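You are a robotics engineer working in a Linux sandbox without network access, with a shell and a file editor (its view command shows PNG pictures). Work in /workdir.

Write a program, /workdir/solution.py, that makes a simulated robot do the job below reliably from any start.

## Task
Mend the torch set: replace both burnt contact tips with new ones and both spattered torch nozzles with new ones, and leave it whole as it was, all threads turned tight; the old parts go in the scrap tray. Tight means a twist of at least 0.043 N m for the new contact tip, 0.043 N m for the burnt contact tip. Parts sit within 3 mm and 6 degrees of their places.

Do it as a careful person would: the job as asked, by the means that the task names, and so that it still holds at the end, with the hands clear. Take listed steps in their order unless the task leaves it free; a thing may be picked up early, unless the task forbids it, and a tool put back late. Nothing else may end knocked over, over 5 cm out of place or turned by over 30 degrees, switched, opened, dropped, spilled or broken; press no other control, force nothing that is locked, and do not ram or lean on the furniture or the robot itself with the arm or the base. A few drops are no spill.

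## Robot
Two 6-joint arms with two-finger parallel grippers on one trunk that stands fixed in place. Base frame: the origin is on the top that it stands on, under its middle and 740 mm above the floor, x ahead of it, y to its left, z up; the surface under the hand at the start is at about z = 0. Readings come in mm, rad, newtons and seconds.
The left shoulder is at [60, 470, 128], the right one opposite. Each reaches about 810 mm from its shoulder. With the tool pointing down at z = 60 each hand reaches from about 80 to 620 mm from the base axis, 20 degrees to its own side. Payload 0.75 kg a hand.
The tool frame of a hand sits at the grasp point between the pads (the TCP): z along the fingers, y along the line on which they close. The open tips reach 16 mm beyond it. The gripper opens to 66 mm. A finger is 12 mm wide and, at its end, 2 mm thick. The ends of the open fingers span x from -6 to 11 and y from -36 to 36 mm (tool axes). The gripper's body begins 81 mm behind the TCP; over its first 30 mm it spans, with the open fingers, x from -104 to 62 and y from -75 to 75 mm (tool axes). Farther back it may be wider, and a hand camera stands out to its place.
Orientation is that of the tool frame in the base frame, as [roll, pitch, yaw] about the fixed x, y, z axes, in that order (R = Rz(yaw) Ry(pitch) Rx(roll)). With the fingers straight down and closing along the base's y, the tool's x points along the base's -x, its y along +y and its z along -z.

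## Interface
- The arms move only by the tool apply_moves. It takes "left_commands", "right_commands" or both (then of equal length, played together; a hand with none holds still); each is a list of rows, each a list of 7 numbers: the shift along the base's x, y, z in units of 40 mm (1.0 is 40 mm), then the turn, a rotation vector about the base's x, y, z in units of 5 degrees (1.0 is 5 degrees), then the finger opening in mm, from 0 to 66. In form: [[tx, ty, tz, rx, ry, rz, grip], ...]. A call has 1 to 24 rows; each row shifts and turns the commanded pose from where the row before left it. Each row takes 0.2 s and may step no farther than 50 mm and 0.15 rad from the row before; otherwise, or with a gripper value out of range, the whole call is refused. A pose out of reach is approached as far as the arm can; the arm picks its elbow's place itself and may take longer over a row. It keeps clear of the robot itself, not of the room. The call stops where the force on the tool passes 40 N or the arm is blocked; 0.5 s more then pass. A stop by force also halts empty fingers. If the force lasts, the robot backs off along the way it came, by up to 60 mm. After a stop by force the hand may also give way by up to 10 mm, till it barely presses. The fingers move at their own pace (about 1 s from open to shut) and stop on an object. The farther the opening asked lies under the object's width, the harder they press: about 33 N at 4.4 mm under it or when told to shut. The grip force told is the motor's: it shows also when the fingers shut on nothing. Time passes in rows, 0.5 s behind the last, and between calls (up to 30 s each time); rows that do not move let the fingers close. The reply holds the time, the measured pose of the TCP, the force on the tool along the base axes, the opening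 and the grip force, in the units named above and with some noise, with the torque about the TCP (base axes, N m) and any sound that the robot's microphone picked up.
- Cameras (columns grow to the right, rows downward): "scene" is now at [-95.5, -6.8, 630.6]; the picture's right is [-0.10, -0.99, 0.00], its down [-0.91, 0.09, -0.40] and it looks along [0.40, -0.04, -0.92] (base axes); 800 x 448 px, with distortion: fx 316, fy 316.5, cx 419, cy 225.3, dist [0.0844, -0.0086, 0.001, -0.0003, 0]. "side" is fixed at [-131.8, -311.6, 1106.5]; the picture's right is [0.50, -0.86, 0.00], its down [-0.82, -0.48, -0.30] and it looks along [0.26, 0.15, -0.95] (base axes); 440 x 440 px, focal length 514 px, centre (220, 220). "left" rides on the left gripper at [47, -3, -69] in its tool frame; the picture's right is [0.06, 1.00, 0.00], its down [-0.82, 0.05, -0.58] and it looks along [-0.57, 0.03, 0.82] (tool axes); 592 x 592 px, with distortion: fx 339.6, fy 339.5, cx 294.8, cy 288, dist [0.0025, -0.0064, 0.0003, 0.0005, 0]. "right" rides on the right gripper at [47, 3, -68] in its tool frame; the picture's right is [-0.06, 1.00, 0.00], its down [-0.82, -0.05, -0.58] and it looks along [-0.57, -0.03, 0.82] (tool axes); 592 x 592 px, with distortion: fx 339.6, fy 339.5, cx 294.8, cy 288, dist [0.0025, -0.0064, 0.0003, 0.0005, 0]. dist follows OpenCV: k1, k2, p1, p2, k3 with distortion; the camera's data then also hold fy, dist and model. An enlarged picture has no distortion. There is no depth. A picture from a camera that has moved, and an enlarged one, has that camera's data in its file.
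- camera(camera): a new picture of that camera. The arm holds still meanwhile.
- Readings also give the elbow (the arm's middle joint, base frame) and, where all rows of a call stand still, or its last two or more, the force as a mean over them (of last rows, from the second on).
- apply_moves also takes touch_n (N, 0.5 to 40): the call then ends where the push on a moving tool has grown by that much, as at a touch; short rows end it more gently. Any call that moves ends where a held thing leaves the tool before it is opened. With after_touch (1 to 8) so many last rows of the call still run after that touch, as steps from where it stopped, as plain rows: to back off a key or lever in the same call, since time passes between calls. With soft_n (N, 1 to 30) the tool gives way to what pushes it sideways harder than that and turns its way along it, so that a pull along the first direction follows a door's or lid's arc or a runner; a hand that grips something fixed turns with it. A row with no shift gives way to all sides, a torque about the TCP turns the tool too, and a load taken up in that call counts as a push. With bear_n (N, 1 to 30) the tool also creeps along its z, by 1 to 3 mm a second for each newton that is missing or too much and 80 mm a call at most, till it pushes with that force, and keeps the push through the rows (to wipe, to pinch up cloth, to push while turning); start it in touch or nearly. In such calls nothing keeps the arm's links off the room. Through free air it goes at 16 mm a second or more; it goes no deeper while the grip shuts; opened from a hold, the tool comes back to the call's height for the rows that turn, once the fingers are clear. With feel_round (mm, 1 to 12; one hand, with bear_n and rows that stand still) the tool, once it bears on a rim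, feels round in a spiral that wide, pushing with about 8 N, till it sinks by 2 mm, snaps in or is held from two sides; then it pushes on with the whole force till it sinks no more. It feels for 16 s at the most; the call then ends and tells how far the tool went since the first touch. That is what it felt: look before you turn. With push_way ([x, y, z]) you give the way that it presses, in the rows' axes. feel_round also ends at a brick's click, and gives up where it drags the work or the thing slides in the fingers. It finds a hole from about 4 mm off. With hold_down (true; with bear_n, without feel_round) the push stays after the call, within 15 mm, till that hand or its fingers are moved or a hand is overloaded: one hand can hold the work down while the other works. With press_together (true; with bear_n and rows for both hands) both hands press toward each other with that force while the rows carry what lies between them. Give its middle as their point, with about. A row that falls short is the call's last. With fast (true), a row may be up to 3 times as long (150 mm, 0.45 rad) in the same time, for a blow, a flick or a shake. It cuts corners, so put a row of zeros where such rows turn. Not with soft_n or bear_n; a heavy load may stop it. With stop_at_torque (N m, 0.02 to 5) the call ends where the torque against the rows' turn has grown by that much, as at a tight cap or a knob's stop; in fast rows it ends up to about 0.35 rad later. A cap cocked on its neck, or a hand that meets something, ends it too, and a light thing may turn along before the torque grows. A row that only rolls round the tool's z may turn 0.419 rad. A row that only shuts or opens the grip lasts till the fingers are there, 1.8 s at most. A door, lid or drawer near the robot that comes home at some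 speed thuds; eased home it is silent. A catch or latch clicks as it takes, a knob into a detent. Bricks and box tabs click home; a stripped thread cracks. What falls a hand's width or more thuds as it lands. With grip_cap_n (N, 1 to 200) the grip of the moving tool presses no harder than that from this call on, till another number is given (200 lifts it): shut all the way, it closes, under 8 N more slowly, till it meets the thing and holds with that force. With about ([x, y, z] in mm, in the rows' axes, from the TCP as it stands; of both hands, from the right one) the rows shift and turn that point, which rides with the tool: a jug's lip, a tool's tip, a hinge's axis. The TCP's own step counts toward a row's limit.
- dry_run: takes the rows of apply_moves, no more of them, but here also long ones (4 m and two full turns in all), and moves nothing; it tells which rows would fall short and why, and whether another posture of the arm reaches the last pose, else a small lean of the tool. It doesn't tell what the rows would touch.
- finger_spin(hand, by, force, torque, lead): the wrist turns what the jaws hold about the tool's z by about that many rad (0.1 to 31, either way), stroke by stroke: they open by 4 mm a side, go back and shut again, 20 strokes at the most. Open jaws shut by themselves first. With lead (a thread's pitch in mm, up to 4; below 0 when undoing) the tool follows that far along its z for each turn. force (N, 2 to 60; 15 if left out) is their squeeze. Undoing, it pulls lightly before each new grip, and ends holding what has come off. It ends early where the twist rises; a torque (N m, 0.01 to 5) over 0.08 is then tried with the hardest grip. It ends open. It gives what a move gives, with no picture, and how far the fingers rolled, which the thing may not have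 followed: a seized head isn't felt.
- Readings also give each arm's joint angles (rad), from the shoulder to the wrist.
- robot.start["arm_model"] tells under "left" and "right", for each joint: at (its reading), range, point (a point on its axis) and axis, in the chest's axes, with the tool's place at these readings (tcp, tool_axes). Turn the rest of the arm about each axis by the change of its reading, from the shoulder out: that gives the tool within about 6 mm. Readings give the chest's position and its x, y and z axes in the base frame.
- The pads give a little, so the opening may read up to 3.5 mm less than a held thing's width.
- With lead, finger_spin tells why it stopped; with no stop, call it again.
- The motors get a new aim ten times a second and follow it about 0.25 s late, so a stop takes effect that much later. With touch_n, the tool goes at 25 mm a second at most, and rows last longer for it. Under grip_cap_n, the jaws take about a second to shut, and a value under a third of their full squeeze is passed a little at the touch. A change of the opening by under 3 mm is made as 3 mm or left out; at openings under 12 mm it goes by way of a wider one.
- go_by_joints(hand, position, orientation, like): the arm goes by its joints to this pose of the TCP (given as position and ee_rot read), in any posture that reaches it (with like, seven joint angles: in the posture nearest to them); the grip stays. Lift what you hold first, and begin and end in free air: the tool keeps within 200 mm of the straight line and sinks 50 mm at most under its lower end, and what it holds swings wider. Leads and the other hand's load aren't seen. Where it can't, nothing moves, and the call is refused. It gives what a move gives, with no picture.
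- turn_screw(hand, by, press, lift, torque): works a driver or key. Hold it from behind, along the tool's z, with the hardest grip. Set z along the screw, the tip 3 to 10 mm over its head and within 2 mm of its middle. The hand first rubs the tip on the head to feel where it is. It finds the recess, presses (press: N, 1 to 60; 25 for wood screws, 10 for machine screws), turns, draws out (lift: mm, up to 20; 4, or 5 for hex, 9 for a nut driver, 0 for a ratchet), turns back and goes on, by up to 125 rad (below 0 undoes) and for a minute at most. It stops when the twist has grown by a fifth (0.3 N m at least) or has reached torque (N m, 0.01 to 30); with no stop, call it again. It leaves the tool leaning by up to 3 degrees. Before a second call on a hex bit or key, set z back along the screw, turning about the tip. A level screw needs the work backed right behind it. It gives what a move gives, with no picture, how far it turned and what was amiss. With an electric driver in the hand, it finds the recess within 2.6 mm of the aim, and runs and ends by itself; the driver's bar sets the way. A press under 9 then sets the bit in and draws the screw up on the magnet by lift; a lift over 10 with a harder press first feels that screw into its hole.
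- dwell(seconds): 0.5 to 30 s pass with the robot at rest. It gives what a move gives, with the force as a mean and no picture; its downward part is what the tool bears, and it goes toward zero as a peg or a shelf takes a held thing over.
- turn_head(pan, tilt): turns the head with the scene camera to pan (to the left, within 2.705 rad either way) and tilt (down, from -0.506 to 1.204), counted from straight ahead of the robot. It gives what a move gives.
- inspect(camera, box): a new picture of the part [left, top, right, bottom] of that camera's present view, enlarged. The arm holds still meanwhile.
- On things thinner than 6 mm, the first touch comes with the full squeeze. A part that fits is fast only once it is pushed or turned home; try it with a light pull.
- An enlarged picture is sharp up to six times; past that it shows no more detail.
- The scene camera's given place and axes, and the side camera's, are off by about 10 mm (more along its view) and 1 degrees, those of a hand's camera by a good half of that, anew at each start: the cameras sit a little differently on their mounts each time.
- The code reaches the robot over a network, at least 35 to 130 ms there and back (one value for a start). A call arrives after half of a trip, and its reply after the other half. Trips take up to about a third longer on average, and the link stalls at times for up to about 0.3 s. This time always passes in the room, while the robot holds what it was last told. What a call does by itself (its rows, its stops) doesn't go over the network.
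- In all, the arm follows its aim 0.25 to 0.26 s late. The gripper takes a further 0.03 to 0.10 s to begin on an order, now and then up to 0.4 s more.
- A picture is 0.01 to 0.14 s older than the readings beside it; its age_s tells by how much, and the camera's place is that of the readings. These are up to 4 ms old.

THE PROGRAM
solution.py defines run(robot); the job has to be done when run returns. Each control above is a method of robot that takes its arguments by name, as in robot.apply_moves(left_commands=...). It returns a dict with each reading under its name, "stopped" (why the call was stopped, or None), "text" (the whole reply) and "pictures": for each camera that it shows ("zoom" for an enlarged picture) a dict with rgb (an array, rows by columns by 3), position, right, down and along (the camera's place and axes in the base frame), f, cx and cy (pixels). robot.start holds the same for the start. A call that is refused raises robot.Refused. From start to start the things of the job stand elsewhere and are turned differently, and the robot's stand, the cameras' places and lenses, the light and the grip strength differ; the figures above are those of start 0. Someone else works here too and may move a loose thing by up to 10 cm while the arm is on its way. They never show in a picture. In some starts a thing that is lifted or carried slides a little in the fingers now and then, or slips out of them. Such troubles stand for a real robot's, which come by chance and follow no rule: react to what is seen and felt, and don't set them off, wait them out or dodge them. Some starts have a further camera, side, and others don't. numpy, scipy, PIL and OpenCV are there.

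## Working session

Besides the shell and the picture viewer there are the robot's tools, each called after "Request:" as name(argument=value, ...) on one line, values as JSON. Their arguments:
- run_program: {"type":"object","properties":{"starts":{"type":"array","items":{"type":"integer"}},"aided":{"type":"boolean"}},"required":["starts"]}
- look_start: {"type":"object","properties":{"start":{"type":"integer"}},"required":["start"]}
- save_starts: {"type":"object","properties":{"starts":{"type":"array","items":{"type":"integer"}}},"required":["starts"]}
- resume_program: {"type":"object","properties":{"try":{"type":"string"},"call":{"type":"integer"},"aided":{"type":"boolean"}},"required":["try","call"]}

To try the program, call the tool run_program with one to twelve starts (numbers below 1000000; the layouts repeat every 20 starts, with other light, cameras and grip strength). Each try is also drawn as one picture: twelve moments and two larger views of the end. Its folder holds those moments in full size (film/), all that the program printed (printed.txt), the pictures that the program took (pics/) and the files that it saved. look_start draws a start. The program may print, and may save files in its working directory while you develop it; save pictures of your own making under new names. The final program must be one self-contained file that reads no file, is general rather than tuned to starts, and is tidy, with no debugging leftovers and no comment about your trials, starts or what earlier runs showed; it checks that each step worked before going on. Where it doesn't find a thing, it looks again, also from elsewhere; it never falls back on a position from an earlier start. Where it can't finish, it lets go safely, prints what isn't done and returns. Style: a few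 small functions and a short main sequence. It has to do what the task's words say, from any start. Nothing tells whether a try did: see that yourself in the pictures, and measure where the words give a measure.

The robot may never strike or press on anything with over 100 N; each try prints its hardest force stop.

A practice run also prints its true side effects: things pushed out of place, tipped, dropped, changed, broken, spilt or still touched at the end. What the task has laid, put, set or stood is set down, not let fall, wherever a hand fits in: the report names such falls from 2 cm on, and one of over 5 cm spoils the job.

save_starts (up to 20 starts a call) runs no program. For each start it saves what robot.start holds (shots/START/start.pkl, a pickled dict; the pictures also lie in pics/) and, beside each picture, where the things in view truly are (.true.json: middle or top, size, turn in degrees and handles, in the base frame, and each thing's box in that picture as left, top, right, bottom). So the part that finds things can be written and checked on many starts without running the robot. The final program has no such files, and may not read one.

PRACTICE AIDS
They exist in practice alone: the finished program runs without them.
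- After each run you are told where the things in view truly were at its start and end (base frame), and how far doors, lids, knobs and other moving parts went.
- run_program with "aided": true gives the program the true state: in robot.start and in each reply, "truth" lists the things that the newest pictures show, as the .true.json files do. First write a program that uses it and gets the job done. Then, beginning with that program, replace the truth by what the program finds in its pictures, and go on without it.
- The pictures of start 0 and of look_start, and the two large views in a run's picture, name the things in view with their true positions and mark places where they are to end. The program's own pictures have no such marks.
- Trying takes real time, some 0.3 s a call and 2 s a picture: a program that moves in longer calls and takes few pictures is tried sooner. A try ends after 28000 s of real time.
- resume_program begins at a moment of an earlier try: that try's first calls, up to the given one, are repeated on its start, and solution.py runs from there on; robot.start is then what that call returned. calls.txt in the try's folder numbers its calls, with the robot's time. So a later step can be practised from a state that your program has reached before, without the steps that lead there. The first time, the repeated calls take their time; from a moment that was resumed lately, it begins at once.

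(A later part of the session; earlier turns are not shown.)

View /workdir/dev/m.png

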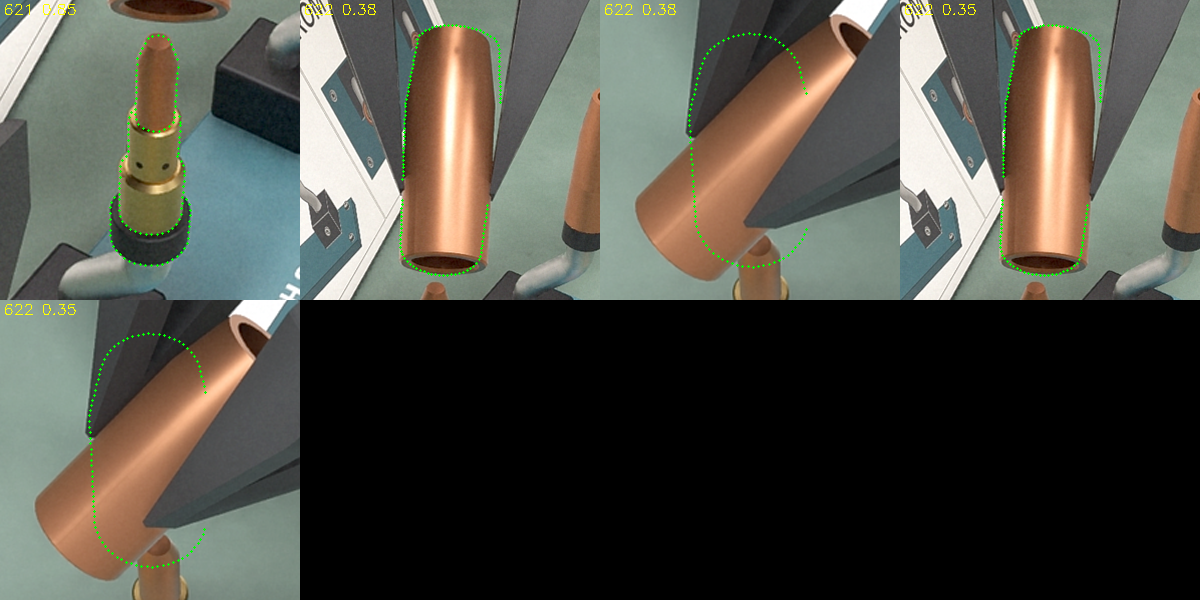

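```bash
cd /workdir/dev; wc -l p*.py main.py; cat p3_arms.py
```

```text
   193 p1_shapes.py
   240 p2_see.py
   279 p3_arms.py
   284 p4_bench.py
   408 p5_job.py
    13 plot.py
  1404 main.py
  2821 total
# ---------------------------------------------------------------- moving

UPPER_ARM, FOREARM, HAND, KINK = 305.85, 300, 199.7, 0.1959
LOWEST_JOINTS = np.array([-2.9, -1.7, 0.3, -2.85, 0.35, -2.85])
HIGHEST_JOINTS = np.array([2.9, 1.15, 3.0, 2.85, 2.15, 2.85])
ERROR_SIGMA = np.array([0.015, 0.006, 0.006, 0.035, 0.035, 0.035, 10, 10, 10])
TRAVEL_HEIGHT = 195
BACK_OFF = shift(z=-45)


def reach(q):
    """How far the wrist stands out from the shoulder."""
    return UPPER_ARM * np.sin(q[..., 1] + KINK) + FOREARM * np.sin(q[..., 1] + q[..., 2])


def in_range(q):
    return ((q >= LOWEST_JOINTS) & (q <= HIGHEST_JOINTS)).all(-1) & (reach(q) > 70)


class Rig:
    """The robot with its latest readings and all that it has heard."""

    def __init__(self, robot):
        self.robot, self.readings, self.sounds = robot, dict(robot.start), []

    def call(self, name, **arguments):
        try:
            reply = getattr(self.robot, name)(**arguments)
        except self.robot.Refused as reason:
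            raise Trouble(f'{name} was refused: {reason}')
        self.readings.update(reply)
        self.sounds += [line for line in reply['text'].splitlines() if line.startswith('heard')]
        return reply

    def picture(self, camera, eye=None, focus=None):
        """A whole picture, or an enlarged one that shows the points focus to the camera at eye."""
        if focus is None:
            return self.call('camera', camera=camera)['pictures'][camera]
        lens = self.robot.start['pictures'][camera]
        size, seen = np.array(lens['rgb'].shape[1::-1]), moved(inv(eye), focus)
        uv = seen[:, :2] / seen[:, 2:] * lens['f'] + (lens['cx'], lens['cy'])
        half = size / 2 * np.clip((np.ptp(uv, axis=0) / size).max(), 1 / 6, 1)
        middle = np.clip((uv.min(0) + uv.max(0)) / 2, half, size - half)
        box = [int(edge) for edge in (*(middle - half), *(middle + half))]
        return self.call('inspect', camera=camera, box=box)['pictures']['zoom']


class Arm:
    """One arm. Its true pose follows from its readings, joint offsets and a shift (error), which are
    fitted to sightings of the fixture. aim is the commanded posture, load the part in its fingers."""

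    def __init__(self, rig, side):
        self.rig, self.side, self.sign = rig, side, 1 if side == 'right' else -1
        self.shoulder = shift(60, -470 * self.sign, 128)
        self.error, self.sightings, self.extra_slack = np.zeros(9), [], np.zeros((2, 6))
        self.aim, self.opening, self.load, self.mount = self.q, 66, None, None

    def chain(self, q):
        """Poses of the elbow, the wrist and the tool for joint angles."""
        q = np.moveaxis(q, -1, 0)
        elbow = self.shoulder @ turn('z', q[0]) @ turn('y', q[1] + KINK) @ shift(z=UPPER_ARM)
        wrist = elbow @ turn('y', q[2] - KINK - np.pi / 2) @ shift(x=FOREARM)
        tool = wrist @ turn('x', q[3]) @ turn('y', q[4]) @ turn('x', q[5]) @ turned('y', 90) @ shift(z=HAND)
        return elbow, wrist, tool

    def solve(self, T):
        """Joint angles for tool poses; out of reach, they lie outside their range."""
        x, y, z = np.moveaxis((inv(self.shoulder) @ T @ shift(z=-HAND))[..., :3, 3], -1, 0)
        span, rise = np.sqrt(x * x + y * y + z * z), np.arctan2(z, np.hypot(x, y))
        upper, fore = (np.arccos(np.clip((a * a + span * span - b * b) / (2 * a * span), -1, 1))
                       for a, b in ((UPPER_ARM, FOREARM), (FOREARM, UPPER_ARM)))
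        yaw = np.arctan2(y, x)
        W = turn('y', rise - fore) @ turn('z', -yaw) @ T @ turned('y', -90)
        return np.stack([yaw, np.pi / 2 - rise - upper - KINK, upper + fore + KINK,
                         np.arctan2(W[..., 1, 0], -W[..., 2, 0]), np.arccos(np.clip(W[..., 0, 0], -1, 1)),
                         np.arctan2(W[..., 0, 1], W[..., 0, 2])], -1)

    def joints(self, T):
        return self.solve(pose(-self.error[6:]) @ T) - self.error[:6]

    def links(self, q):
        return [pose(self.error[6:]) @ T for T in self.chain(q + self.error[:6])]

    def reading(self, name):
        return self.rig.readings[f'{self.side}_{name}']

    @property
    def q(self):
        R = Rotation.from_euler('xyz', self.reading('ee_rot')).as_matrix()
        return self.solve(pose(self.reading('position'), R))

    @property
    def pose(self):
        return self.links(self.q)[2]

    def learn(self, true_pose):
        """Refits the error to all sightings; the newest counts most."""
        self.sightings.append((self.q, true_pose))
        weights = [0.8] * (len(self.sightings) - 1) + [3]

        def misfit(x):
            self.error = x * ERROR_SIGMA
            return np.concatenate([x] + [untwist(inv(T) @ self.links(q)[2]) * (1, 1, 1, 150, 150, 150) * weight
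                                         for (q, T), weight in zip(self.sightings, weights)])
        misfit(least_squares(misfit, self.error / ERROR_SIGMA).x)

    def solids(self):
        elbow, wrist, tool = self.links(self.q)
        ends = [T[:3, 3] for T in (self.shoulder, elbow, wrist)]
        blocks = HAND_BLOCKS + [((-15, -50, -81), (20, 50, 16))]
        return [rod(*ends[:2], 45), rod(*ends[1:], 40), *(block(tool, *corners) for corners in blocks)]

    def cover(self):
        """Convex clouds round the fingers, the hand and the links."""
        elbow, wrist, tool = self.links(self.q)
        grown = np.add(FINGER_SECTIONS, (0.5, -1.5, 1.5, -0.3, 1.5))
        hand = finger(self.reading('width'), *grown) + [cuboid(*corners) for corners in HAND_BLOCKS]
        return [*(moved(tool, cloud) for cloud in hand), moved(wrist, cuboid((-FOREARM, -35, -35), (35, 35, 35), 70)),
                moved(elbow, cuboid((-40, -40, -UPPER_ARM), (40, 40, 40), 80))]

    def view(self, focus=None, cover=()):
        eye = self.pose @ self.mount
        return View(self.rig.picture(self.side, eye, focus), eye, self.cover()[:2] + list(cover))

    def room(self, q, solids, opening, load=None):
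        """For each posture, the clearance that is left over the margins; far below zero if it is out of range."""
        elbow, wrist, tool = self.links(q)
        groups = [(moved(tool, np.vstack(finger(opening, *FINGER_SECTIONS))), 0), (moved(tool, HAND_POINTS), 6),
                  (moved(wrist, np.outer(np.linspace(-FOREARM, 0, 12), (1, 0, 0))), 45)]
        if load:
            groups.append((moved(tool, part_points(load)), 0))
        margins = np.concatenate([np.full(points.shape[-2], margin) for points, margin in groups])
        room = clearance(solids, np.concatenate([points for points, _ in groups], -2), margins)
        return np.where(in_range(q), room, -1000)

    def rate(self, goals, solids, opening, close=True):
        """For each goal, the room there up to what is enough, less a little for strained postures.
        Goals close to things are rated with the ways in from above and along the fingers."""
        poses = [shift(z=z) @ goals for z in (4, 30, 60)] + [shift(z=4) @ goals @ BACK_OFF] if close else [goals]
        q, enough = self.joints(np.stack(poses, -3)), 4.5 if close else 25
        able = in_range(q).all(-1) & (np.ptp(q, axis=-2) < 1.2).all(-1)
        strain = (((2 * q - LOWEST_JOINTS - HIGHEST_JOINTS) / (HIGHEST_JOINTS - LOWEST_JOINTS)) ** 6).max((-1, -2))
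        room = np.full(able.shape, -1000.)
        if able.any():
            room[able] = np.minimum(self.room(q[able], solids, opening).min(-1), enough) - strain[able]
        return room

    def rows(self, aims):
        """The argument that leads the arm through the postures aims."""
        T = self.chain(np.vstack([self.aim, aims]))[2]
        turns = Rotation.from_matrix(T[1:, :3, :3] @ inv(T[:-1, :3, :3])).as_rotvec(degrees=True)
        rows = np.c_[np.diff(T[:, :3, 3], axis=0) / 40, turns / 5, np.full(len(turns), self.opening)]
        return {f'{self.side}_commands': rows.tolist()}

    def allowed(self, goal):
        """Whether the robot, which keeps clear of itself, lets the tool come down to goal."""
        if clearance(ROBOT_SOLIDS, goal[None, :3, 3]) > 100:
            return True
        over, down = (self.joints(shift(z=z) @ goal) for z in (60, -10))
        aims = np.vstack([np.linspace(self.aim, over, 9)[1:], down])
        return 'last pose' not in self.rig.call('dry_run', **self.rows(aims))['text']

    def follow(self, aims, **options):
        """Sends postures as rows and returns why they were stopped, if they were."""
        for part in np.split(aims, range(24, len(aims), 24)):
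            reply = self.rig.call('apply_moves', **self.rows(part), **options)
            self.aim, stopped, short = part[-1], reply['stopped'], 'out of reach' in reply['text']
            if short and apart(self.links(self.aim)[2], self.pose) > 30:
                stopped = 'fell short'
            if stopped or short or 'bear_n' in options:
                self.command(self.q + self.slack(self.q).mean(0))
            if stopped:
                return stopped

    def command(self, aim):
        """Sets the commanded posture outright. Rows are relative, and a stop leaves their origin unknown."""
        self.aim, T = aim, self.chain(aim)[2]
        like = np.insert(aim * (self.sign, 1, 1, self.sign, 1, self.sign), 2, 0)
        self.rig.call('go_by_joints', hand=self.side, position=T[:3, 3].tolist(), like=like.tolist(),
                      orientation=Rotation.from_matrix(T[:3, :3]).as_euler('xyz').tolist())

    def run(self, aims):
        if stopped := self.follow(aims):
            raise Trouble(f"the {self.side} arm {stopped.split(';')[0]}")
        if self.load and self.reading('width') < 4:
            raise Trouble(f'the {self.load.kind.name} has slipped out of the {self.side} hand')

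    def slack(self, q):
        """How far friction and weight leave each joint off its aim while it moves down (row 0) or up (row 1)."""
        _, wrist, tool = self.chain(q)
        sag = np.cross(tool[:3, 2], (0, 0, 1)) @ (wrist @ turn('x', q[3]))[:3, :2] * (7, 4)
        middle = np.r_[0, 2 - 0.0575 * reach(q), -6.5, sag, 0]
        friction = np.r_[3.5, 6 + 0.0375 * reach(q), 7.5, 3.8, 3.3, 3.6]
        return (middle + np.outer((-1, 1), friction)) / 1000 + self.extra_slack

    def glide(self, goal, step=15):
        """Moves straight to goal, leading each joint by its slack, and rests in the middle of the slack."""
        here = self.pose
        path = self.joints(line(here, goal, int(max(apart(here, goal) / step, angle(here, goal) / 0.08)) + 1))
        ways = np.sign(np.diff(np.vstack([self.q, path]), axis=0)) * (abs(path - self.q).max(0) > 0.001)
        low, high = self.slack(path[-1])
        aims = path + (low + high) / 2 + ways * (high - low) / 2
        self.run(self.spaced(self.aim, *aims, aims[-1], aims[-1], path[-1] + (low + high) / 2))
        return np.array([ways[-1] < 0, ways[-1] > 0])

    def settle(self, goal, tolerance, step=15):
        """Glides to goal in free air until it is there, and learns the slack on the way."""
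        for _ in range(6):
            used = self.glide(goal, step)
            miss = np.clip(self.joints(goal) - self.q, -0.012, 0.012)
            self.extra_slack = np.clip(self.extra_slack + 0.35 * used * miss, -0.018, 0.018)
            if apart(self.pose, goal) < tolerance and angle(self.pose, goal) < 0.02 * tolerance:
                return

    def lower(self, goal):
        """Glides down to goal in short steps, and ends early where the hand is held up."""
        for T in line(self.pose, goal, int(apart(self.pose, goal) / 6) + 1):
            self.glide(T, 4)
            if self.pose[2, 3] > T[2, 3] + 8:
                return

    def roll(self, radians, step=0.4, **options):
        """Turns the last joint alone."""
        count = int(abs(radians) / step) + 1
        return self.follow(self.aim + np.outer(np.arange(1, count + 1) / count, (0, 0, 0, 0, 0, radians)), **options)

    def open(self, opening):
        self.opening, self.load = min(opening, 66), None
        self.follow(self.aim[None])

    def shut(self, width, force=200):
        """Shuts the fingers on a thing that should be about width wide."""
        self.opening = 0
        self.follow(self.aim[None], grip_cap_n=force)
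        if not self.holds(width):
            raise Trouble(f"the {self.side} hand shut to {self.reading('width')} mm instead of {width}")

    def holds(self, width):
        return width - 4 < self.reading('width') < width + 1.5

    def overhead(self, T, solids):
        """The pose straight over T at which all hangs above the fixture, or the highest free one on the way."""
        points = np.vstack([HAND_POINTS, (0, 0, 16), *([part_points(self.load)] if self.load else [])])
        lifts = pose(np.outer(np.linspace(0, max(0, TRAVEL_HEIGHT - moved(T, points)[:, 2].min()), 11), (0, 0, 1)))
        q = self.joints(lifts @ T)
        room = self.room(q, solids, max(self.opening, self.reading('width')))
        free = (room[1:] > min(room[0], 3) - 1) & (abs(np.diff(q, axis=0)) < 0.5).all(1)
        return lifts[np.cumprod(free).sum()] @ T

    def spaced(self, *postures):
        """Postures a row apart on the straight ways between the given ones."""
        legs = []
        for a, b in zip(postures, postures[1:]):
            T = self.chain(np.linspace(a, b, 21))[2]
            count = 20 * max(apart(T[1:], T[:-1]).max() / 40, angle(T[1:], T[:-1]).max() / 0.14)
            legs.append(np.linspace(a, b, int(count) + 2)[1:])
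        return np.vstack(legs)

    def route(self, goal, solids):
        """A free way in joint space to the posture goal: straight, or by way of another posture."""
        def room(q):
            return self.room(q, solids, max(self.opening, self.reading('width')), self.load).min()
        needed, rng = min(20, room(goal) - 1, max(room(self.q), -5) - 1), np.random.default_rng(0)
        for spread in np.linspace(0, 1, 150):
            via = np.clip((self.q + goal) / 2 + spread * rng.normal(size=6), LOWEST_JOINTS, HIGHEST_JOINTS)
            if room(via) >= needed and room(self.spaced(self.q, via, goal)[1:]) >= needed:
                return self.spaced(self.aim, via, goal)
        raise Trouble(f'the {self.side} arm finds no free way')

    def travel(self, goal, solids):
        """Goes up, across and down to goal."""
        up, over = self.overhead(self.pose, solids), self.overhead(goal, solids)
        if apart(up, self.pose) > 5:
            self.glide(up, 25)
        self.run(self.route(self.joints(over), solids))
        self.command(self.aim)
        self.glide(goal, 25)
```

```bash
cd /workdir/dev; cat p4_bench.py
```

```text
# ---------------------------------------------------------------- the bench

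Neck = namedtuple('Neck', 'side pose parts')


def ball(centre, radius):
    return cuboid(np.subtract(centre, radius), np.add(centre, radius), 2 * radius)


def neck_body(neck):
    shown = [placed(part.pose, [piece for piece in part.body if piece[0] is not STUB]) for part in neck.parts]
    return sum(shown, placed(neck.pose, NECK))


def steadied(view, neck):
    """The view, with its camera shifted so that the neck is just where the picture shows it."""
    at = pose(neck.pose[:3, 3], view.T[:3, :3])
    seen, share = fit([view], placed(inv(at), neck_body(neck)), at, (2.5, 2.5, 1, 0, 0, 0))
    if share > 0.4:
        view.T = at @ inv(seen) @ view.T
    return view


class Bench:
    """What is known of the things on the table, and the two arms that work there."""

    def __init__(self, robot):
        self.rig = Rig(robot)
        self.arms = {side: Arm(self.rig, side) for side in ('left', 'right')}
        self.eye = self.top = self.fixture = self.tray = self.holder = self.leaflet = None
        self.necks, self.loose, self.scrap, self.retries = [], [], [], 0

    def other(self, arm):
        return self.arms['left' if arm.side == 'right' else 'right']

    def neck(self, side):
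        return next(neck for neck in self.necks if neck.side == side)

    def set_fixture(self, T):
        self.fixture, self.necks = T, []
        for y in (-75, 75):
            at = T @ shift(y=y)
            parts = [Part(kind, kind.old, at @ shift(z=kind.home)) for kind in (TIP, NOZZLE)]
            self.necks.append(Neck('left' if at[1, 3] > T[1, 3] else 'right', at, parts))

    def body(self):
        clamps = [(moved(neck.pose, cuboid(*CLAMP)), DARK) for neck in self.necks]
        return placed(self.fixture, [(cuboid(*PLATE), TEAL)]) + clamps + sum(map(neck_body, self.necks), [])

    def supports(self):
        """The flat things that a part may lie on, as (pose, corners)."""
        things = [(np.eye(4), TABLE), (self.fixture, PLATE), (self.holder, HOLDER), (self.tray, TRAY_FLOOR)]
        return [(T, corners) for T, corners in things if T is not None]

    def support_height(self, point):
        return max(high[2] for T, (low, high) in self.supports()
                   if distance(block(T, low, high), np.r_[point[:2], 0]) < 1)

    def things(self, without=None):
        """Solids round all that stands on the table, and the wall behind it."""
        base = pose(np.mean([arm.error[6:] for arm in self.arms.values()], 0))
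        solids = [(base @ T, half, radius) for T, half, radius in ROBOT_SOLIDS]
        solids += [block(T, *corners) for T, corners in self.supports()[1:] if T is not self.tray]
        solids += [part_solid(part) for part in self.loose + sum((neck.parts for neck in self.necks), [])
                   if part is not without]
        for neck in self.necks:
            solids += [block(neck.pose, *CLAMP), *rods(neck.pose, NECK_RODS)]
        if self.top is not None:
            solids.append(block(shift(x=self.top[1, 0]), *WALL))
        if self.tray is not None:
            solids += [block(self.tray @ turned('z', 90 * k), (91, -95, 0), TRAY[1]) for k in range(4)]
            solids += [part_solid(part._replace(pose=self.tray @ part.pose)) for part in self.scrap]
        if self.holder is not None:
            solids += rods(self.holder, HOLDER_PEGS)
        if self.leaflet is not None:
            foot, width = self.leaflet
            solids.append(block(foot @ turned('y', 19), (-5, -width - 10, 0), (200, width + 10, 290)))
        return solids

    def solids(self, arm, without=None):
        """All that the arm has to keep clear of."""
        return self.things(without) + [block(np.eye(4), *TABLE)] + self.other(arm).solids()

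    def travel(self, arm, goal):
        arm.travel(goal, self.solids(arm))

    def park(self, *arms):
        for arm in arms or self.arms.values():
            goal = shift(260, -470 * arm.sign, 335) @ aimed(180, 90)
            if apart(arm.pose, goal) > 60:
                self.travel(arm, goal)

    def best(self, arm, goals):
        """The one of the tool poses goals with the most room."""
        room = arm.rate(np.array(goals), self.solids(arm), 66, False)
        if room.max() < -4:
            raise Trouble(f'the {arm.side} arm has no room there')
        return goals[room.argmax()]

    def scene(self, focus=None, cover=()):
        cover = [cloud for arm in self.arms.values() for cloud in arm.cover()] + list(cover)
        return View(self.rig.picture('scene', self.eye, focus), self.eye, cover)

    def locate(self):
        """Finds the fixture, and corrects the head camera's pose so that the fixture stands level on the table."""
        self.park()
        for pan in (0, -0.5, 0.5):
            self.rig.call('turn_head', pan=pan, tilt=1.2)
            picture = self.rig.picture('scene')
            self.eye = stated_pose(picture)
            whole = View(picture, self.eye)
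            for plate in islice(patches(whole, find_top(whole), TEAL, (258, 88), 11, 0.3), 4):
                self.set_fixture(np.eye(4))
                guess = plate @ turned('z', 90) @ shift(z=-11)
                view = self.scene(moved(guess, cuboid((-60, -145, 0), (60, 145, 170))))
                T, share = clearest(fit([view], self.body(), guess @ turned('z', degrees), (8, 8, 15, 1, 1, 5))
                                    for degrees in (0, 180))
                if share > 0.5:
                    centre = pose(self.eye[:3, 3])
                    level = centre @ twist([0, 0, 0, *np.cross(T[:3, 2], (0, 0, 1))]) @ inv(centre)
                    level = shift(z=-(level @ T)[2, 3]) @ level
                    self.eye = level @ self.eye
                    return self.set_fixture(level @ T)
        self.fixture, self.necks = None, []
        raise Trouble('the torch fixture is not in sight')

    def sight(self, arm):
        """Corrects the arm's pose by a picture of the fixture from its hand."""
        T, rough = arm.pose, len(arm.sightings) < 3
        view = arm.view(cover=self.other(arm).cover())
        seen, share = fit([view], placed(inv(T), self.body()), T, np.repeat((9, 3) if rough else (3, 1), 3))
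        if share < (0.5 if rough else 0.3):
            raise Trouble(f'the {arm.side} hand does not see the fixture')
        arm.learn(T @ inv(seen) @ T)

    def calibrate(self, arm):
        """Finds where the hand camera sits from the fingers in its picture, then the arm's error."""
        own, far = self.neck(arm.side), self.neck(self.other(arm).side)
        arm.sightings = []
        arm.open(66)
        for neck, height, azimuth, pitch in ((own, 250, -150, 90), (own, 290, 115, 22), (far, 275, 85, 50)):
            at = pose(neck.pose[:3, 3] + (0, 0, height)) @ turned('z', 4 * (-1) ** self.retries * self.retries)
            self.travel(arm, self.best(arm, [at @ aimed(azimuth * arm.sign + d, pitch) for d in (0, -15, 15)]))
            if arm.mount is None:
                picture = self.rig.picture(arm.side)
                view = View(picture, inv(arm.pose) @ stated_pose(picture))
                fingers = [(cloud, DARK) for cloud in finger(arm.reading('width'), FINGER_END, FINGER_MIDDLE)]
                roots = [(cloud, OTHER) for cloud in finger(arm.reading('width'), FINGER_MIDDLE, FINGER_ROOT)]
                T, share = fit([view], fingers + roots, np.eye(4), (7, 7, 7, 0.6, 0.6, 0.6))
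                if share < 0.4:
                    raise Trouble(f'the {arm.side} hand does not see its fingers')
                arm.mount = inv(T) @ view.T
            self.sight(arm)
        self.park(arm)

    def viewpoint(self, arm, target, elevations, span, azimuth):
        """A tool pose whose camera looks at target from span away, unhindered and as near to azimuth as may be."""
        solids, turns = self.solids(arm), np.arange(-180, 180, 20)
        goals, scores = [], []
        for offset, elevation in product(turns, elevations):
            ray = target - np.outer(np.linspace(45, span, 25), aimed(azimuth + offset, elevation)[:3, 2])
            goals.append(pose(ray[-1]) @ aimed(azimuth + offset, elevation - 15) @ pose(-arm.mount[:3, 3]))
            scores.append(min(clearance(solids, ray), 20) - abs(offset) / 20)
        room = arm.rate(np.array(goals), solids, 66, False)
        if room.max() < 5:
            raise Trouble(f'the {arm.side} hand finds no place to look from')
        return goals[np.argmax(np.where(room >= 5, room + scores, -1000))]

    def find_box(self, view, tint, corners, last):
        """The level pose of a box, turned as near as its symmetry allows to the pose last; or None."""
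        size = np.subtract(corners[1], corners[0])
        for guess in islice(patches(view, self.top, tint, size[:2], 0.7 * size[2], 0.3), 2):
            T, share = fit([view], [(cuboid(*corners), tint)], guess @ shift(z=-guess[2, 3]), (8, 8, 0, 0, 0, 6))
            if share > 0.4:
                return min((T @ turned('z', a) for a in range(0, 360, 90 if size[0] == size[1] else 180)),
                           key=lambda option: angle(option, last))

    def hiding(self):
        """Clouds round the things that hide parts or could be taken for them."""
        clouds = [cloud for cloud, _ in self.body()[1:]]
        for neck in self.necks:
            clouds += [moved(neck.pose, lathe((13, 40), (13, 100))), *(part_points(part, 5) for part in neck.parts)]
        if self.tray is not None:
            clouds += [moved(self.tray, part_points(part)) for part in self.scrap]
        if self.leaflet is not None:
            foot, width = self.leaflet
            clouds.append(moved(foot @ turned('y', 19), cuboid((0, -width, 15), (1, width, 290), 300)))
        return clouds

    def in_tray(self, point):
        return self.tray is not None and distance(block(self.tray, *TRAY), np.r_[point[:2], 15]) < 0

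    def find_parts(self, look, wanted, in_tray=False):
        """Adds to the loose parts those of wanted, a list of (kind, body, count), that look(focus, cover) shows.
        Old parts are sought either in the tray or outside it."""
        view = look(None, self.hiding())
        for kind, body, count in wanted:
            view.cover += [part_points(part) for part in self.loose]
            spots = patches(view, self.top, body[-1][1], (kind.length, 2 * kind.radius), kind.radius + 3, 0.2)
            for spot in islice(spots, 7):
                known = any(distance(part_solid(part), spot[:3, 3]) < 0 for part in self.loose)
                if len(self.lying(body)) < count and not known:
                    if body is kind.new or self.in_tray(spot[:3, 3]) == in_tray:
                        self.loose += self.part_at(look(ball(spot[:3, 3], 45), self.hiding()), spot, kind, body)

    def part_at(self, view, spot, kind, body):
        """A list of the part that the view shows lying or standing at a spot, if it shows one."""
        ground, ray = self.support_height(spot[:3, 3]), spot[:3, 3] - view.T[:3, 3]
        lying, standing = (pose(spot[:3, 3] + ray * (ground + height - spot[2, 3]) / ray[2], spot[:3, :3])
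                           for height in (kind.radius, kind.length / 2))
        T, share = fit_loose(view, Part(kind, body, along(lying @ turned('y', 90))))
        if share < 0.85:
            T, share = clearest([(T, share), fit_loose(view, Part(kind, body, standing))])
        return [self.rested(Part(kind, body, T), view.T)] if share > 0.65 else []

    def rested(self, part, eye):
        """The part, moved along the line of sight until it lies on what is under it."""
        ray = part.pose[:3, 3] - eye[:3, 3]
        slides = pose(np.outer(np.linspace(-20, 20, 81), ray / norm(ray)))
        gaps = clearance([block(T, *corners) for T, corners in self.supports()], moved(slides, part_points(part)))
        return part._replace(pose=slides[np.argmax(gaps < -0.5)] @ part.pose)

    def lying(self, body):
        return [part for part in self.loose if part.body is body]

    def survey(self):
        """Looks over the table from the head, with the arms out of the way."""
        self.park()
        view = self.scene()
        self.top = find_top(view)
        self.tray = self.find_box(view, YELLOW, TRAY, np.eye(4) if self.tray is None else self.tray)
        self.holder = self.find_box(view, WHITE, HOLDER, turned('z', 90))
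        self.leaflet, self.loose = find_leaflet(view), []
        fitted = [part.body for neck in self.necks for part in neck.parts]
        wanted = [(kind, kind.new, 2 - sum(body is kind.new for body in fitted)) for kind in (NOZZLE, TIP)]
        self.find_parts(self.scene, wanted)

    def search(self, kind, body):
        """The loose parts with this body; if the head shows none, the hands look over the table."""
        x, y = self.fixture[:2, 3]
        if not self.lying(body):
            self.park()
            self.find_parts(self.scene, [(kind, body, 1)])
        for side, *target in (('right', x + 90, y - 40), ('left', x + 60, y + 60), ('right', 40, -150),
                              ('right', 380, -380), ('left', 40, 150), ('left', 380, 380)):
            if not self.lying(body):
                arm = self.arms[side]
                self.travel(arm, self.viewpoint(arm, np.r_[target, 0], (60, 80, 100), 330, 90 * arm.sign))
                self.find_parts(arm.view, [(kind, body, 1)])
                self.park(arm)
        return self.lying(body)

    def stow(self, part):
        """Notes a part as scrap that rides with the tray."""
        self.loose = [other for other in self.loose if other is not part]
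        self.scrap.append(part._replace(pose=inv(self.tray) @ part.pose))

    def look_in_tray(self, kind):
        """Looks whether an old part that slipped has fallen into the tray."""
        self.find_parts(self.scene, [(kind, kind.old, 1)], in_tray=True)
        if not self.lying(kind.old):
            return print(f'Not done: an old {kind.name} has slipped and is not to be found.')
        self.stow(self.lying(kind.old)[0])

    def face(self, neck):
        """Corrects the head camera's pose by a close look at the neck."""
        self.eye = steadied(self.scene(ball(neck.pose[:3, 3] + (0, 0, 125), 40)), neck).T

    def check(self, neck, kind, body):
        """Looks from the head whether such a part is the uppermost on the neck, and notes how high it stands."""
        neck.parts[:] = [part for part in neck.parts if part.kind is not kind]
        self.park()
        view = self.scene(ball(neck.pose[:3, 3] + (0, 0, kind.home), 55))
        T, share = fit([view], body[-1:], neck.pose @ shift(z=kind.home + 2), (0.4, 0.4, 6, 1, 1, 0))
        there = share + coverage(view, body[-1:], T) > 0.9
        if there:
            neck.parts.append(Part(kind, body, neck.pose @ shift(z=T[2, 3])))
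        return there

    def carries(self, neck, kind, body):
        """Whether such a part is on the neck. After a trouble, only a look can tell."""
        return self.check(neck, kind, body) if self.retries else any(part.body is body for part in neck.parts)
```

```bash
cd /workdir/dev; cat p5_job.py
```

```text
# ---------------------------------------------------------------- handling parts

# A grasp is the tool's pose in the part's frame as the fingers shut (tool) and once the part has
# swung into line with the pads (held). Its cost counts against the room that it leaves.
Grasp = namedtuple('Grasp', 'tool held width opening cost')
Plan = namedtuple('Plan', 'room arm part grasp')
NO_PLAN = Plan(-1000, None, None, None)
DIRECT = (0, 15, 30, 45), (0, -15, 15, -30, 30)
RELAY = range(-45, 46, 15), (0, -20, 20, -40, 40, 90)


def pinch(pitch, flip, depth):
    """The tool, in a part's frame, coming from +y with its pads on the part and its tips depth past the axis."""
    return aimed(-90, pitch) @ turned('z', flip) @ shift(x=-3.3, z=depth - FINGER_END[0])


def standing_grasps(part):
    kind = part.kind
    waist = shift(z=kind.waist) if part.pose[2, 2] > 0 else turned('x', 180)
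    tools = [waist @ turned('z', spin) @ pinch(pitch, flip, kind.depth + 3)
             for spin, pitch, flip in product(range(0, 360, 20), (89, 70, 55, 40), (0, 180))]
    return [Grasp(tool, tool, 2 * kind.radius, 2 * kind.radius + 16, 0) for tool in tools]


def lying_grasps(kind, pitches, skews):
    """Grasps across a lying part, askew to it, or by its ends (skew 90), that just clear what it lies on."""
    grasps = []
    for pitch, flip, skew, roll, offset, spare in product(pitches, (0, 180), skews, kind.rolls, kind.offsets, (10, 5)):
        swing, width = (0, kind.length) if skew == 90 else (np.radians(abs(skew)), 2 * kind.radius)
        opening = min(width / np.cos(swing) + 14 * np.tan(swing) + spare, 66)
        start = turned('z', roll) @ pinch(pitch, flip, 0)
        depth = (moved(start, np.vstack(finger(opening, FINGER_END)))[:, 1].min() + kind.depth) / -start[1, 2]
        tool, held = (turned('y', degrees) @ start @ shift(z=depth) for degrees in (skew, 0))
        cost = 1.5 * (spare < 8) + 2 * swing + abs(roll) / 25 + abs(offset) / 30 + abs(pitch) / 90
        if depth > 2 and skew != 90:
            grasps.append(Grasp(shift(z=offset) @ tool, shift(z=offset) @ held, width, opening, cost))
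        elif depth > 2 and roll == 0 and offset == kind.offsets[0]:
            grasps.append(Grasp(tool, tool, width, opening, cost + 0.5))
    return grasps


def spun(T, step=30):
    return np.array([pose(T[:3, 3]) @ turned('z', spin) @ pose(R=T[:3, :3]) for spin in range(0, 360, step)])


def resting(bench, kind, spots, standing):
    """Poses for a part, lying and maybe standing, on those of the spots that are farthest from other things."""
    solids = bench.things()
    spots = [np.r_[spot[:2], bench.support_height(spot)] for spot in spots]
    spots.sort(key=lambda spot: -clearance(solids, ball(spot + (0, 0, 5), 1)))
    ways = [shift(z=kind.radius) @ turned('x', 90), shift(z=kind.length / 2)][:1 + standing]
    return np.vstack([spun(pose(spot) @ way) for spot in spots[:4] for way in ways])


def tray_places(bench, kind):
    if bench.tray is None:
        raise Trouble('the scrap tray is not in sight')
    return resting(bench, kind, moved(bench.tray, np.array(list(product((-45, 0, 45), (-45, 0, 45), [0])))), True)


def table_places(bench, arm, part, standing=False):
    """Free places near the arm. An old part has to stay within reach of the left arm, which serves the tray."""
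    ys = (0, 340) if arm.side == 'left' else (-340, -100) if part.body is part.kind.new else (-40, 120)
    spots = [spot for spot in product(range(60, 340, 20), range(*ys, 20)) if not bench.in_tray(spot)]
    return resting(bench, part.kind, np.array(spots), standing)


def plan(bench, arm, part, ways, places):
    """The grasp that leaves the most room, both at the part and at one of the places.
    ways holds the pitches and skews to try on a lying part."""
    grasps = standing_grasps(part) if upright(part.pose) else lying_grasps(part.kind, *ways)
    best, solids, taking = NO_PLAN, bench.solids(arm, part), -np.array([grasp.cost for grasp in grasps], float)
    for opening in {grasp.opening for grasp in grasps}:
        ks = [k for k, grasp in enumerate(grasps) if grasp.opening == opening]
        taking[ks] += arm.rate(part.pose @ [grasps[k].tool for k in ks], solids, opening)
    promising = (k for k in np.argsort(-taking)[:200]
                 if taking[k] > max(best.room + 0.1, -10) and arm.allowed(part.pose @ grasps[k].tool))
    for k in islice(promising, 40):
        room = min(taking[k], arm.rate(places @ grasps[k].held, solids, grasps[k].opening).max())
        best = roomiest([best, Plan(room, arm, part, grasps[k])])
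    return best


def roomiest(plans):
    return max(plans, key=lambda option: option.room, default=NO_PLAN)


def grab(bench, arm, part, grasp, lift):
    """From the pose behind the grasp: goes in, shuts and lifts the part."""
    goal = part.pose @ grasp.tool
    arm.open(grasp.opening)
    arm.settle(goal @ shift(z=-part.kind.depth - part.kind.radius - 5), 1.1)
    arm.glide(goal, 4)
    if arm.pose[2, 3] > goal[2, 3] + 2:
        arm.glide(shift(z=0.5) @ arm.pose)
    arm.shut(grasp.width)
    arm.glide(shift(z=lift) @ goal, 8)
    if arm.pose[2, 3] < goal[2, 3] + lift / 2 or not arm.holds(grasp.width):
        if arm.reading('width') > 4:
            arm.lower(goal)
        raise Trouble(f'the {part.kind.name} does not come up')
    arm.load = part._replace(pose=inv(grasp.held))


def pick(bench, arm, part, grasp):
    """Picks up a loose part after a close look. Returns False if it lies otherwise than planned for."""
    arm.open(max(grasp.opening, 36))
    bench.travel(arm, part.pose @ grasp.tool @ BACK_OFF)
    bench.loose = [other for other in bench.loose if other is not part]
    others = bench.hiding() + [part_points(other) for other in bench.loose]
    view = arm.view(ball(part.pose[:3, 3], part.kind.length / 2 + 16), others)
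    T, share = fit_loose(view, part)
    if share < 0.6:
        raise Trouble(f'the {part.kind.name} is no longer where it was')
    seen = part._replace(pose=T)
    if apart(seen.pose, part.pose) > 12 or angle(seen.pose, part.pose) > 0.3:
        bench.loose.append(seen)
        return False
    grab(bench, arm, seen, grasp, 30)
    return True


def best_place(bench, arm, places):
    tools = places @ inv(arm.load.pose)
    room = arm.rate(tools, bench.solids(arm), arm.reading('width') + 10)
    roomy = [k for k in np.argsort(-room) if room[k] > -4]
    if not roomy:
        raise Trouble(f'the {arm.side} arm has no room to put the {arm.load.kind.name} down')
    return places[next((k for k in roomy if arm.allowed(tools[k])), roomy[0])]


def let_go(arm):
    arm.open(max(arm.reading('width') + 10, 20))
    arm.glide(arm.pose @ BACK_OFF, 8)


def set_down(arm, place):
    """Lowers the load to its place, lets go and returns it as it then stands."""
    part = arm.load._replace(pose=place)
    arm.lower(shift(z=-0.5) @ place @ inv(arm.load.pose))
    let_go(arm)
    return part


def lay_aside(bench, arm, standing=False):
    place = best_place(bench, arm, table_places(bench, arm, arm.load, standing))
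    bench.travel(arm, shift(z=35) @ place @ inv(arm.load.pose))
    bench.loose.append(set_down(arm, place))


def plan_relay(bench, parts):
    """The best plan to lay one of the parts on a free spot, whichever way it is taken."""
    return roomiest(plan(bench, arm, part, RELAY, table_places(bench, arm, part))
                    for arm, part in product(bench.arms.values(), parts))


def fetch(bench, arms, kind, body, places):
    """Brings a loose part into one of the arms so that it can go to one of the places, and returns that arm.
    A part that lies badly for that, or else one that is in its way, is first laid on a free spot."""
    for _ in range(6):
        parts = bench.search(kind, body)
        if not parts:
            raise Trouble(f'no {kind.name} is to be found')
        direct = chosen = roomiest(plan(bench, arm, part, DIRECT, places) for arm, part in product(arms, parts))
        if direct.room < 1.5:
            relay = plan_relay(bench, parts)
            chosen = relay if relay.room > direct.room + 1 else direct
        if chosen.room < 0:
            near = [other for other in bench.loose if any(0 < apart(other.pose, part.pose) < 70 for part in parts)]
            chosen = roomiest([chosen, plan_relay(bench, near)])
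        if chosen.room < -8:
            raise Trouble(f'no hand fits in at the {kind.name}')
        bench.park(bench.other(chosen.arm))
        if pick(bench, *chosen[1:]):
            if chosen is direct:
                return chosen.arm
            lay_aside(bench, chosen.arm)
    raise Trouble(f'the {kind.name} cannot be taken the right way round')


def discard(bench, arm):
    """Sets the load down in the tray, with a look before and after at whether the tray is there."""
    place = best_place(bench, arm, tray_places(bench, arm.load.kind))
    bench.travel(arm, shift(z=60) @ place @ inv(arm.load.pose))
    T, share = fit([bench.scene()], [(cuboid(*TRAY), YELLOW)], bench.tray, (4, 4, 0, 0, 0, 2), False)
    if share < 0.4 or apart(T, bench.tray) > 8:
        raise Trouble('the scrap tray has moved')
    part = set_down(arm, place)
    bench.survey()
    if not bench.in_tray(place[:3, 3]):
        raise Trouble(f'the old {part.kind.name} is not in the tray')
    bench.stow(part)


# ---------------------------------------------------------------- working on a neck

def watch(bench, arm, neck):
    """Measures where the load sits in the fingers, from the free hand and the head, and returns its pose."""
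    part = arm.load._replace(pose=arm.pose @ arm.load.pose)
    focus = np.vstack([ball(part.pose[:3, 3], part.kind.length / 2 + 12), ball(neck.pose[:3, 3] + (0, 0, 115), 22)])
    views = [steadied(bench.other(arm).view(focus, arm.cover()), neck), bench.scene(focus)]
    T, share = fit(views, part.body, part.pose, (2.5, 2.5, 3, 5, 5, 0))
    if share < 0.65:
        T, share = clearest([(T, share), fit(views, part.body, part.pose, (5, 5, 8, 12, 12, 0))])
    if share < 0.45:
        raise Trouble(f'the {part.kind.name} cannot be seen in the fingers')
    arm.load = part._replace(pose=inv(arm.pose) @ T)
    return T


def line_up(bench, arm, neck, place):
    """Moves and looks by turns until the load is seen at a place over the neck."""
    for _ in range(6):
        arm.settle(place @ inv(arm.load.pose), 0.8, 10)
        T = inv(place) @ watch(bench, arm, neck)
        if norm(T[:3, 3]) < 1.5 and norm(T[:2, 2]) < 0.04:
            return
    raise Trouble(f'the {arm.load.kind.name} cannot be lined up with the neck')


def sink(arm, place):
    """Lowers the load from over a neck to its place there and tells whether it got there.
    A nozzle that catches on a shoulder of the neck feels its way past."""
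    def tool_at(height):
        return shift(z=height - kind.loose) @ place @ inv(arm.load.pose)

    def under(height):
        return (arm.pose @ arm.load.pose)[2, 3] < height
    kind = arm.load.kind
    arm.settle(tool_at(kind.entry + 3), 0.6, 6)
    arm.glide(tool_at(kind.seat + 3), 6)
    if under(kind.seat + 9):
        arm.settle(tool_at(kind.seat + 3), 0.6, 6)
        arm.glide(tool_at(kind.loose - 2.5), 3)
    for _ in range(2):
        if kind is NOZZLE and not under(kind.seat - 1.5):
            arm.follow(np.tile(arm.aim, (2, 1)), bear_n=8, feel_round=4, push_way=[0, 0, -1])
    return under(kind.seat - 1.5)


def put_on(bench, arm, neck):
    """Lines the load up over the neck, lowers it until it rests there and lets go."""
    kind, helper = arm.load.kind, bench.other(arm)
    place = best_place(bench, arm, spun(neck.pose @ shift(z=kind.loose), 10))
    over = shift(z=kind.entry + 17 - kind.loose) @ place
    bench.travel(arm, shift(z=10) @ over @ inv(arm.load.pose))
    facing = np.degrees(np.arctan2(*-arm.pose[1::-1, 2]))
    bench.travel(helper, bench.viewpoint(helper, neck.pose[:3, 3] + (0, 0, kind.entry), (25, 35, 45), 230, facing))
    bench.sight(helper)
    for _ in range(4):
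        line_up(bench, arm, neck, over)
        if sink(arm, place):
            neck.parts.append(arm.load._replace(pose=place))
            let_go(arm)
            return bench.park(helper, arm)
    raise Trouble(f'the {kind.name} does not go on the neck')


def from_above(bench, neck, height, opening):
    """Brings the neck's own arm down round what stands on the neck. Returns the arm and its pose."""
    arm = bench.arms[neck.side]
    over = pose(neck.pose[:3, 3] + (0, 0, 225)) @ aimed(-160 * arm.sign, 90)
    arm.open(66)
    bench.travel(arm, over)
    bench.sight(arm)
    arm.open(opening)
    arm.settle(shift(z=-35) @ over, 2)
    return arm, shift(z=height - 225) @ over


def stroke(arm, goal, way, force, **options):
    """One turn of the tip by the wrist: clockwise for way 1. Returns whether it came to a stop."""
    arm.roll(-2.75 * way - arm.aim[5])
    arm.settle(goal @ turn('z', arm.q[5] - arm.joints(goal)[5]), 1, 8)
    arm.shut(2 * TIP.radius, force)
    stopped = arm.roll(5.3 * way, **options)
    if stopped:
        arm.roll(0.2 * way, 0.05)
    arm.open(20)
    return bool(stopped)


def unscrew(bench, neck):
    arm, goal = from_above(bench, neck, 166, 20)
    for _ in range(4):
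        stroke(arm, goal, -1, 200)
    let_go(arm)
    neck.parts[-1] = neck.parts[-1]._replace(pose=neck.pose @ shift(z=TIP.loose))


def tighten(bench, neck):
    """Turns the tip until two strokes in a row are stopped by the twist; the fingers' slip limits that twist."""
    arm, goal = from_above(bench, neck, 166, 20)
    stops = 0
    for _ in range(8):
        stops = stops + 1 if stroke(arm, goal, 1, 24, stop_at_torque=0.05) else 0
        if stops == 2:
            return let_go(arm)
    raise Trouble('the contact tip does not come tight')


def push_home(bench, neck):
    """Pushes the nozzle down, harder each time, until it is heard to snap in."""
    arm, goal = from_above(bench, neck, neck.parts[-1].pose[2, 3] + 8, 40)
    arm.settle(goal, 1.5, 8)
    arm.shut(2 * NOZZLE.radius)
    bench.rig.sounds.clear()
    for force in (22, 26, 30):
        if not any('snap' in sound for sound in bench.rig.sounds):
            arm.follow(np.tile(arm.aim, (24, 1)), bear_n=force)
    let_go(arm)


# ---------------------------------------------------------------- the job

def prepare(bench):
    bench.locate()
    bench.survey()
    for arm in bench.arms.values():
        bench.calibrate(arm)


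def pull_off(bench, neck):
    """Takes the uppermost part off a neck into the left hand, which reaches the tray."""
    left, kind = bench.arms['left'], neck.parts[-1].kind
    if kind is TIP:
        unscrew(bench, neck)
        bench.park(bench.arms['right'])
    part = neck.parts[-1]
    room, _, _, grasp = plan(bench, left, part, DIRECT, tray_places(bench, kind))
    if room < -4:
        raise Trouble(f'no hand fits in at the old {kind.name}')
    left.open(66)
    bench.travel(left, part.pose @ grasp.tool @ BACK_OFF)
    bench.sight(left)
    grab(bench, left, part, grasp, kind.entry - kind.home + kind.length / 2 + 5)
    neck.parts.pop()


def free_hands(bench, keep_old=False):
    """Sets loads down on the table, opens and draws back empty fingers, and parks the arms."""
    bench.rig.call('dwell', seconds=1)
    for arm in bench.arms.values():
        if not arm.load or arm.reading('width') < 4:
            if arm.pose[2, 3] < 220 or arm.opening == 0:
                let_go(arm)
        elif arm.load.body is arm.load.kind.new or not keep_old:
            lay_aside(bench, arm, standing=not keep_old)
    bench.park()


def recover(bench):
    """After a trouble, starts over with free hands and a fresh look."""
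    if bench.retries:
        free_hands(bench, keep_old=True)
        bench.survey()


def scrap(bench, side, kind):
    """Brings a neck's old part into the tray, from the neck or from where it has slipped to."""
    neck, left = bench.neck(side), bench.arms['left']
    recover(bench)
    if not left.load:
        if bench.carries(neck, kind, kind.old):
            pull_off(bench, neck)
        elif bench.search(kind, kind.old):
            fetch(bench, [left], kind, kind.old, tray_places(bench, kind))
        else:
            return bench.look_in_tray(kind)
    discard(bench, left)


def renew(bench, side, kind):
    """Fits a new part to a neck and makes it fast."""
    neck = bench.neck(side)
    recover(bench)
    if not bench.carries(neck, kind, kind.new):
        bench.survey()
        bench.face(neck)
        places = spun(neck.pose @ shift(z=kind.loose), 15)
        put_on(bench, fetch(bench, bench.arms.values(), kind, kind.new, places), neck)
    (tighten if kind is TIP else push_home)(bench, neck)
    if not bench.check(neck, kind, kind.new) or neck.parts[-1].pose[2, 3] > kind.home + 3:
        raise Trouble(f'the new {kind.name} is not home on its neck')


def attempt(bench, step, *arguments):
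    """Tries a step several times and tells whether it worked."""
    for retries in range(6):
        bench.retries = retries
        try:
            step(bench, *arguments)
            return True
        except Trouble as trouble:
            print(f'{step.__name__}: {trouble}')
    return False


def run(robot):
    bench = Bench(robot)
    stages = (scrap, NOZZLE), (scrap, TIP), (renew, TIP), (renew, NOZZLE)
    jobs = [(step, side, kind) for step, kind in stages for side in ('right', 'left')]
    if attempt(bench, prepare):
        while jobs and attempt(bench, *jobs[0]):
            jobs.pop(0)
    attempt(bench, free_hands)
    for step, side, kind in jobs:
        print(f'Not done: {step.__name__} the {side} {kind.name}.')
```

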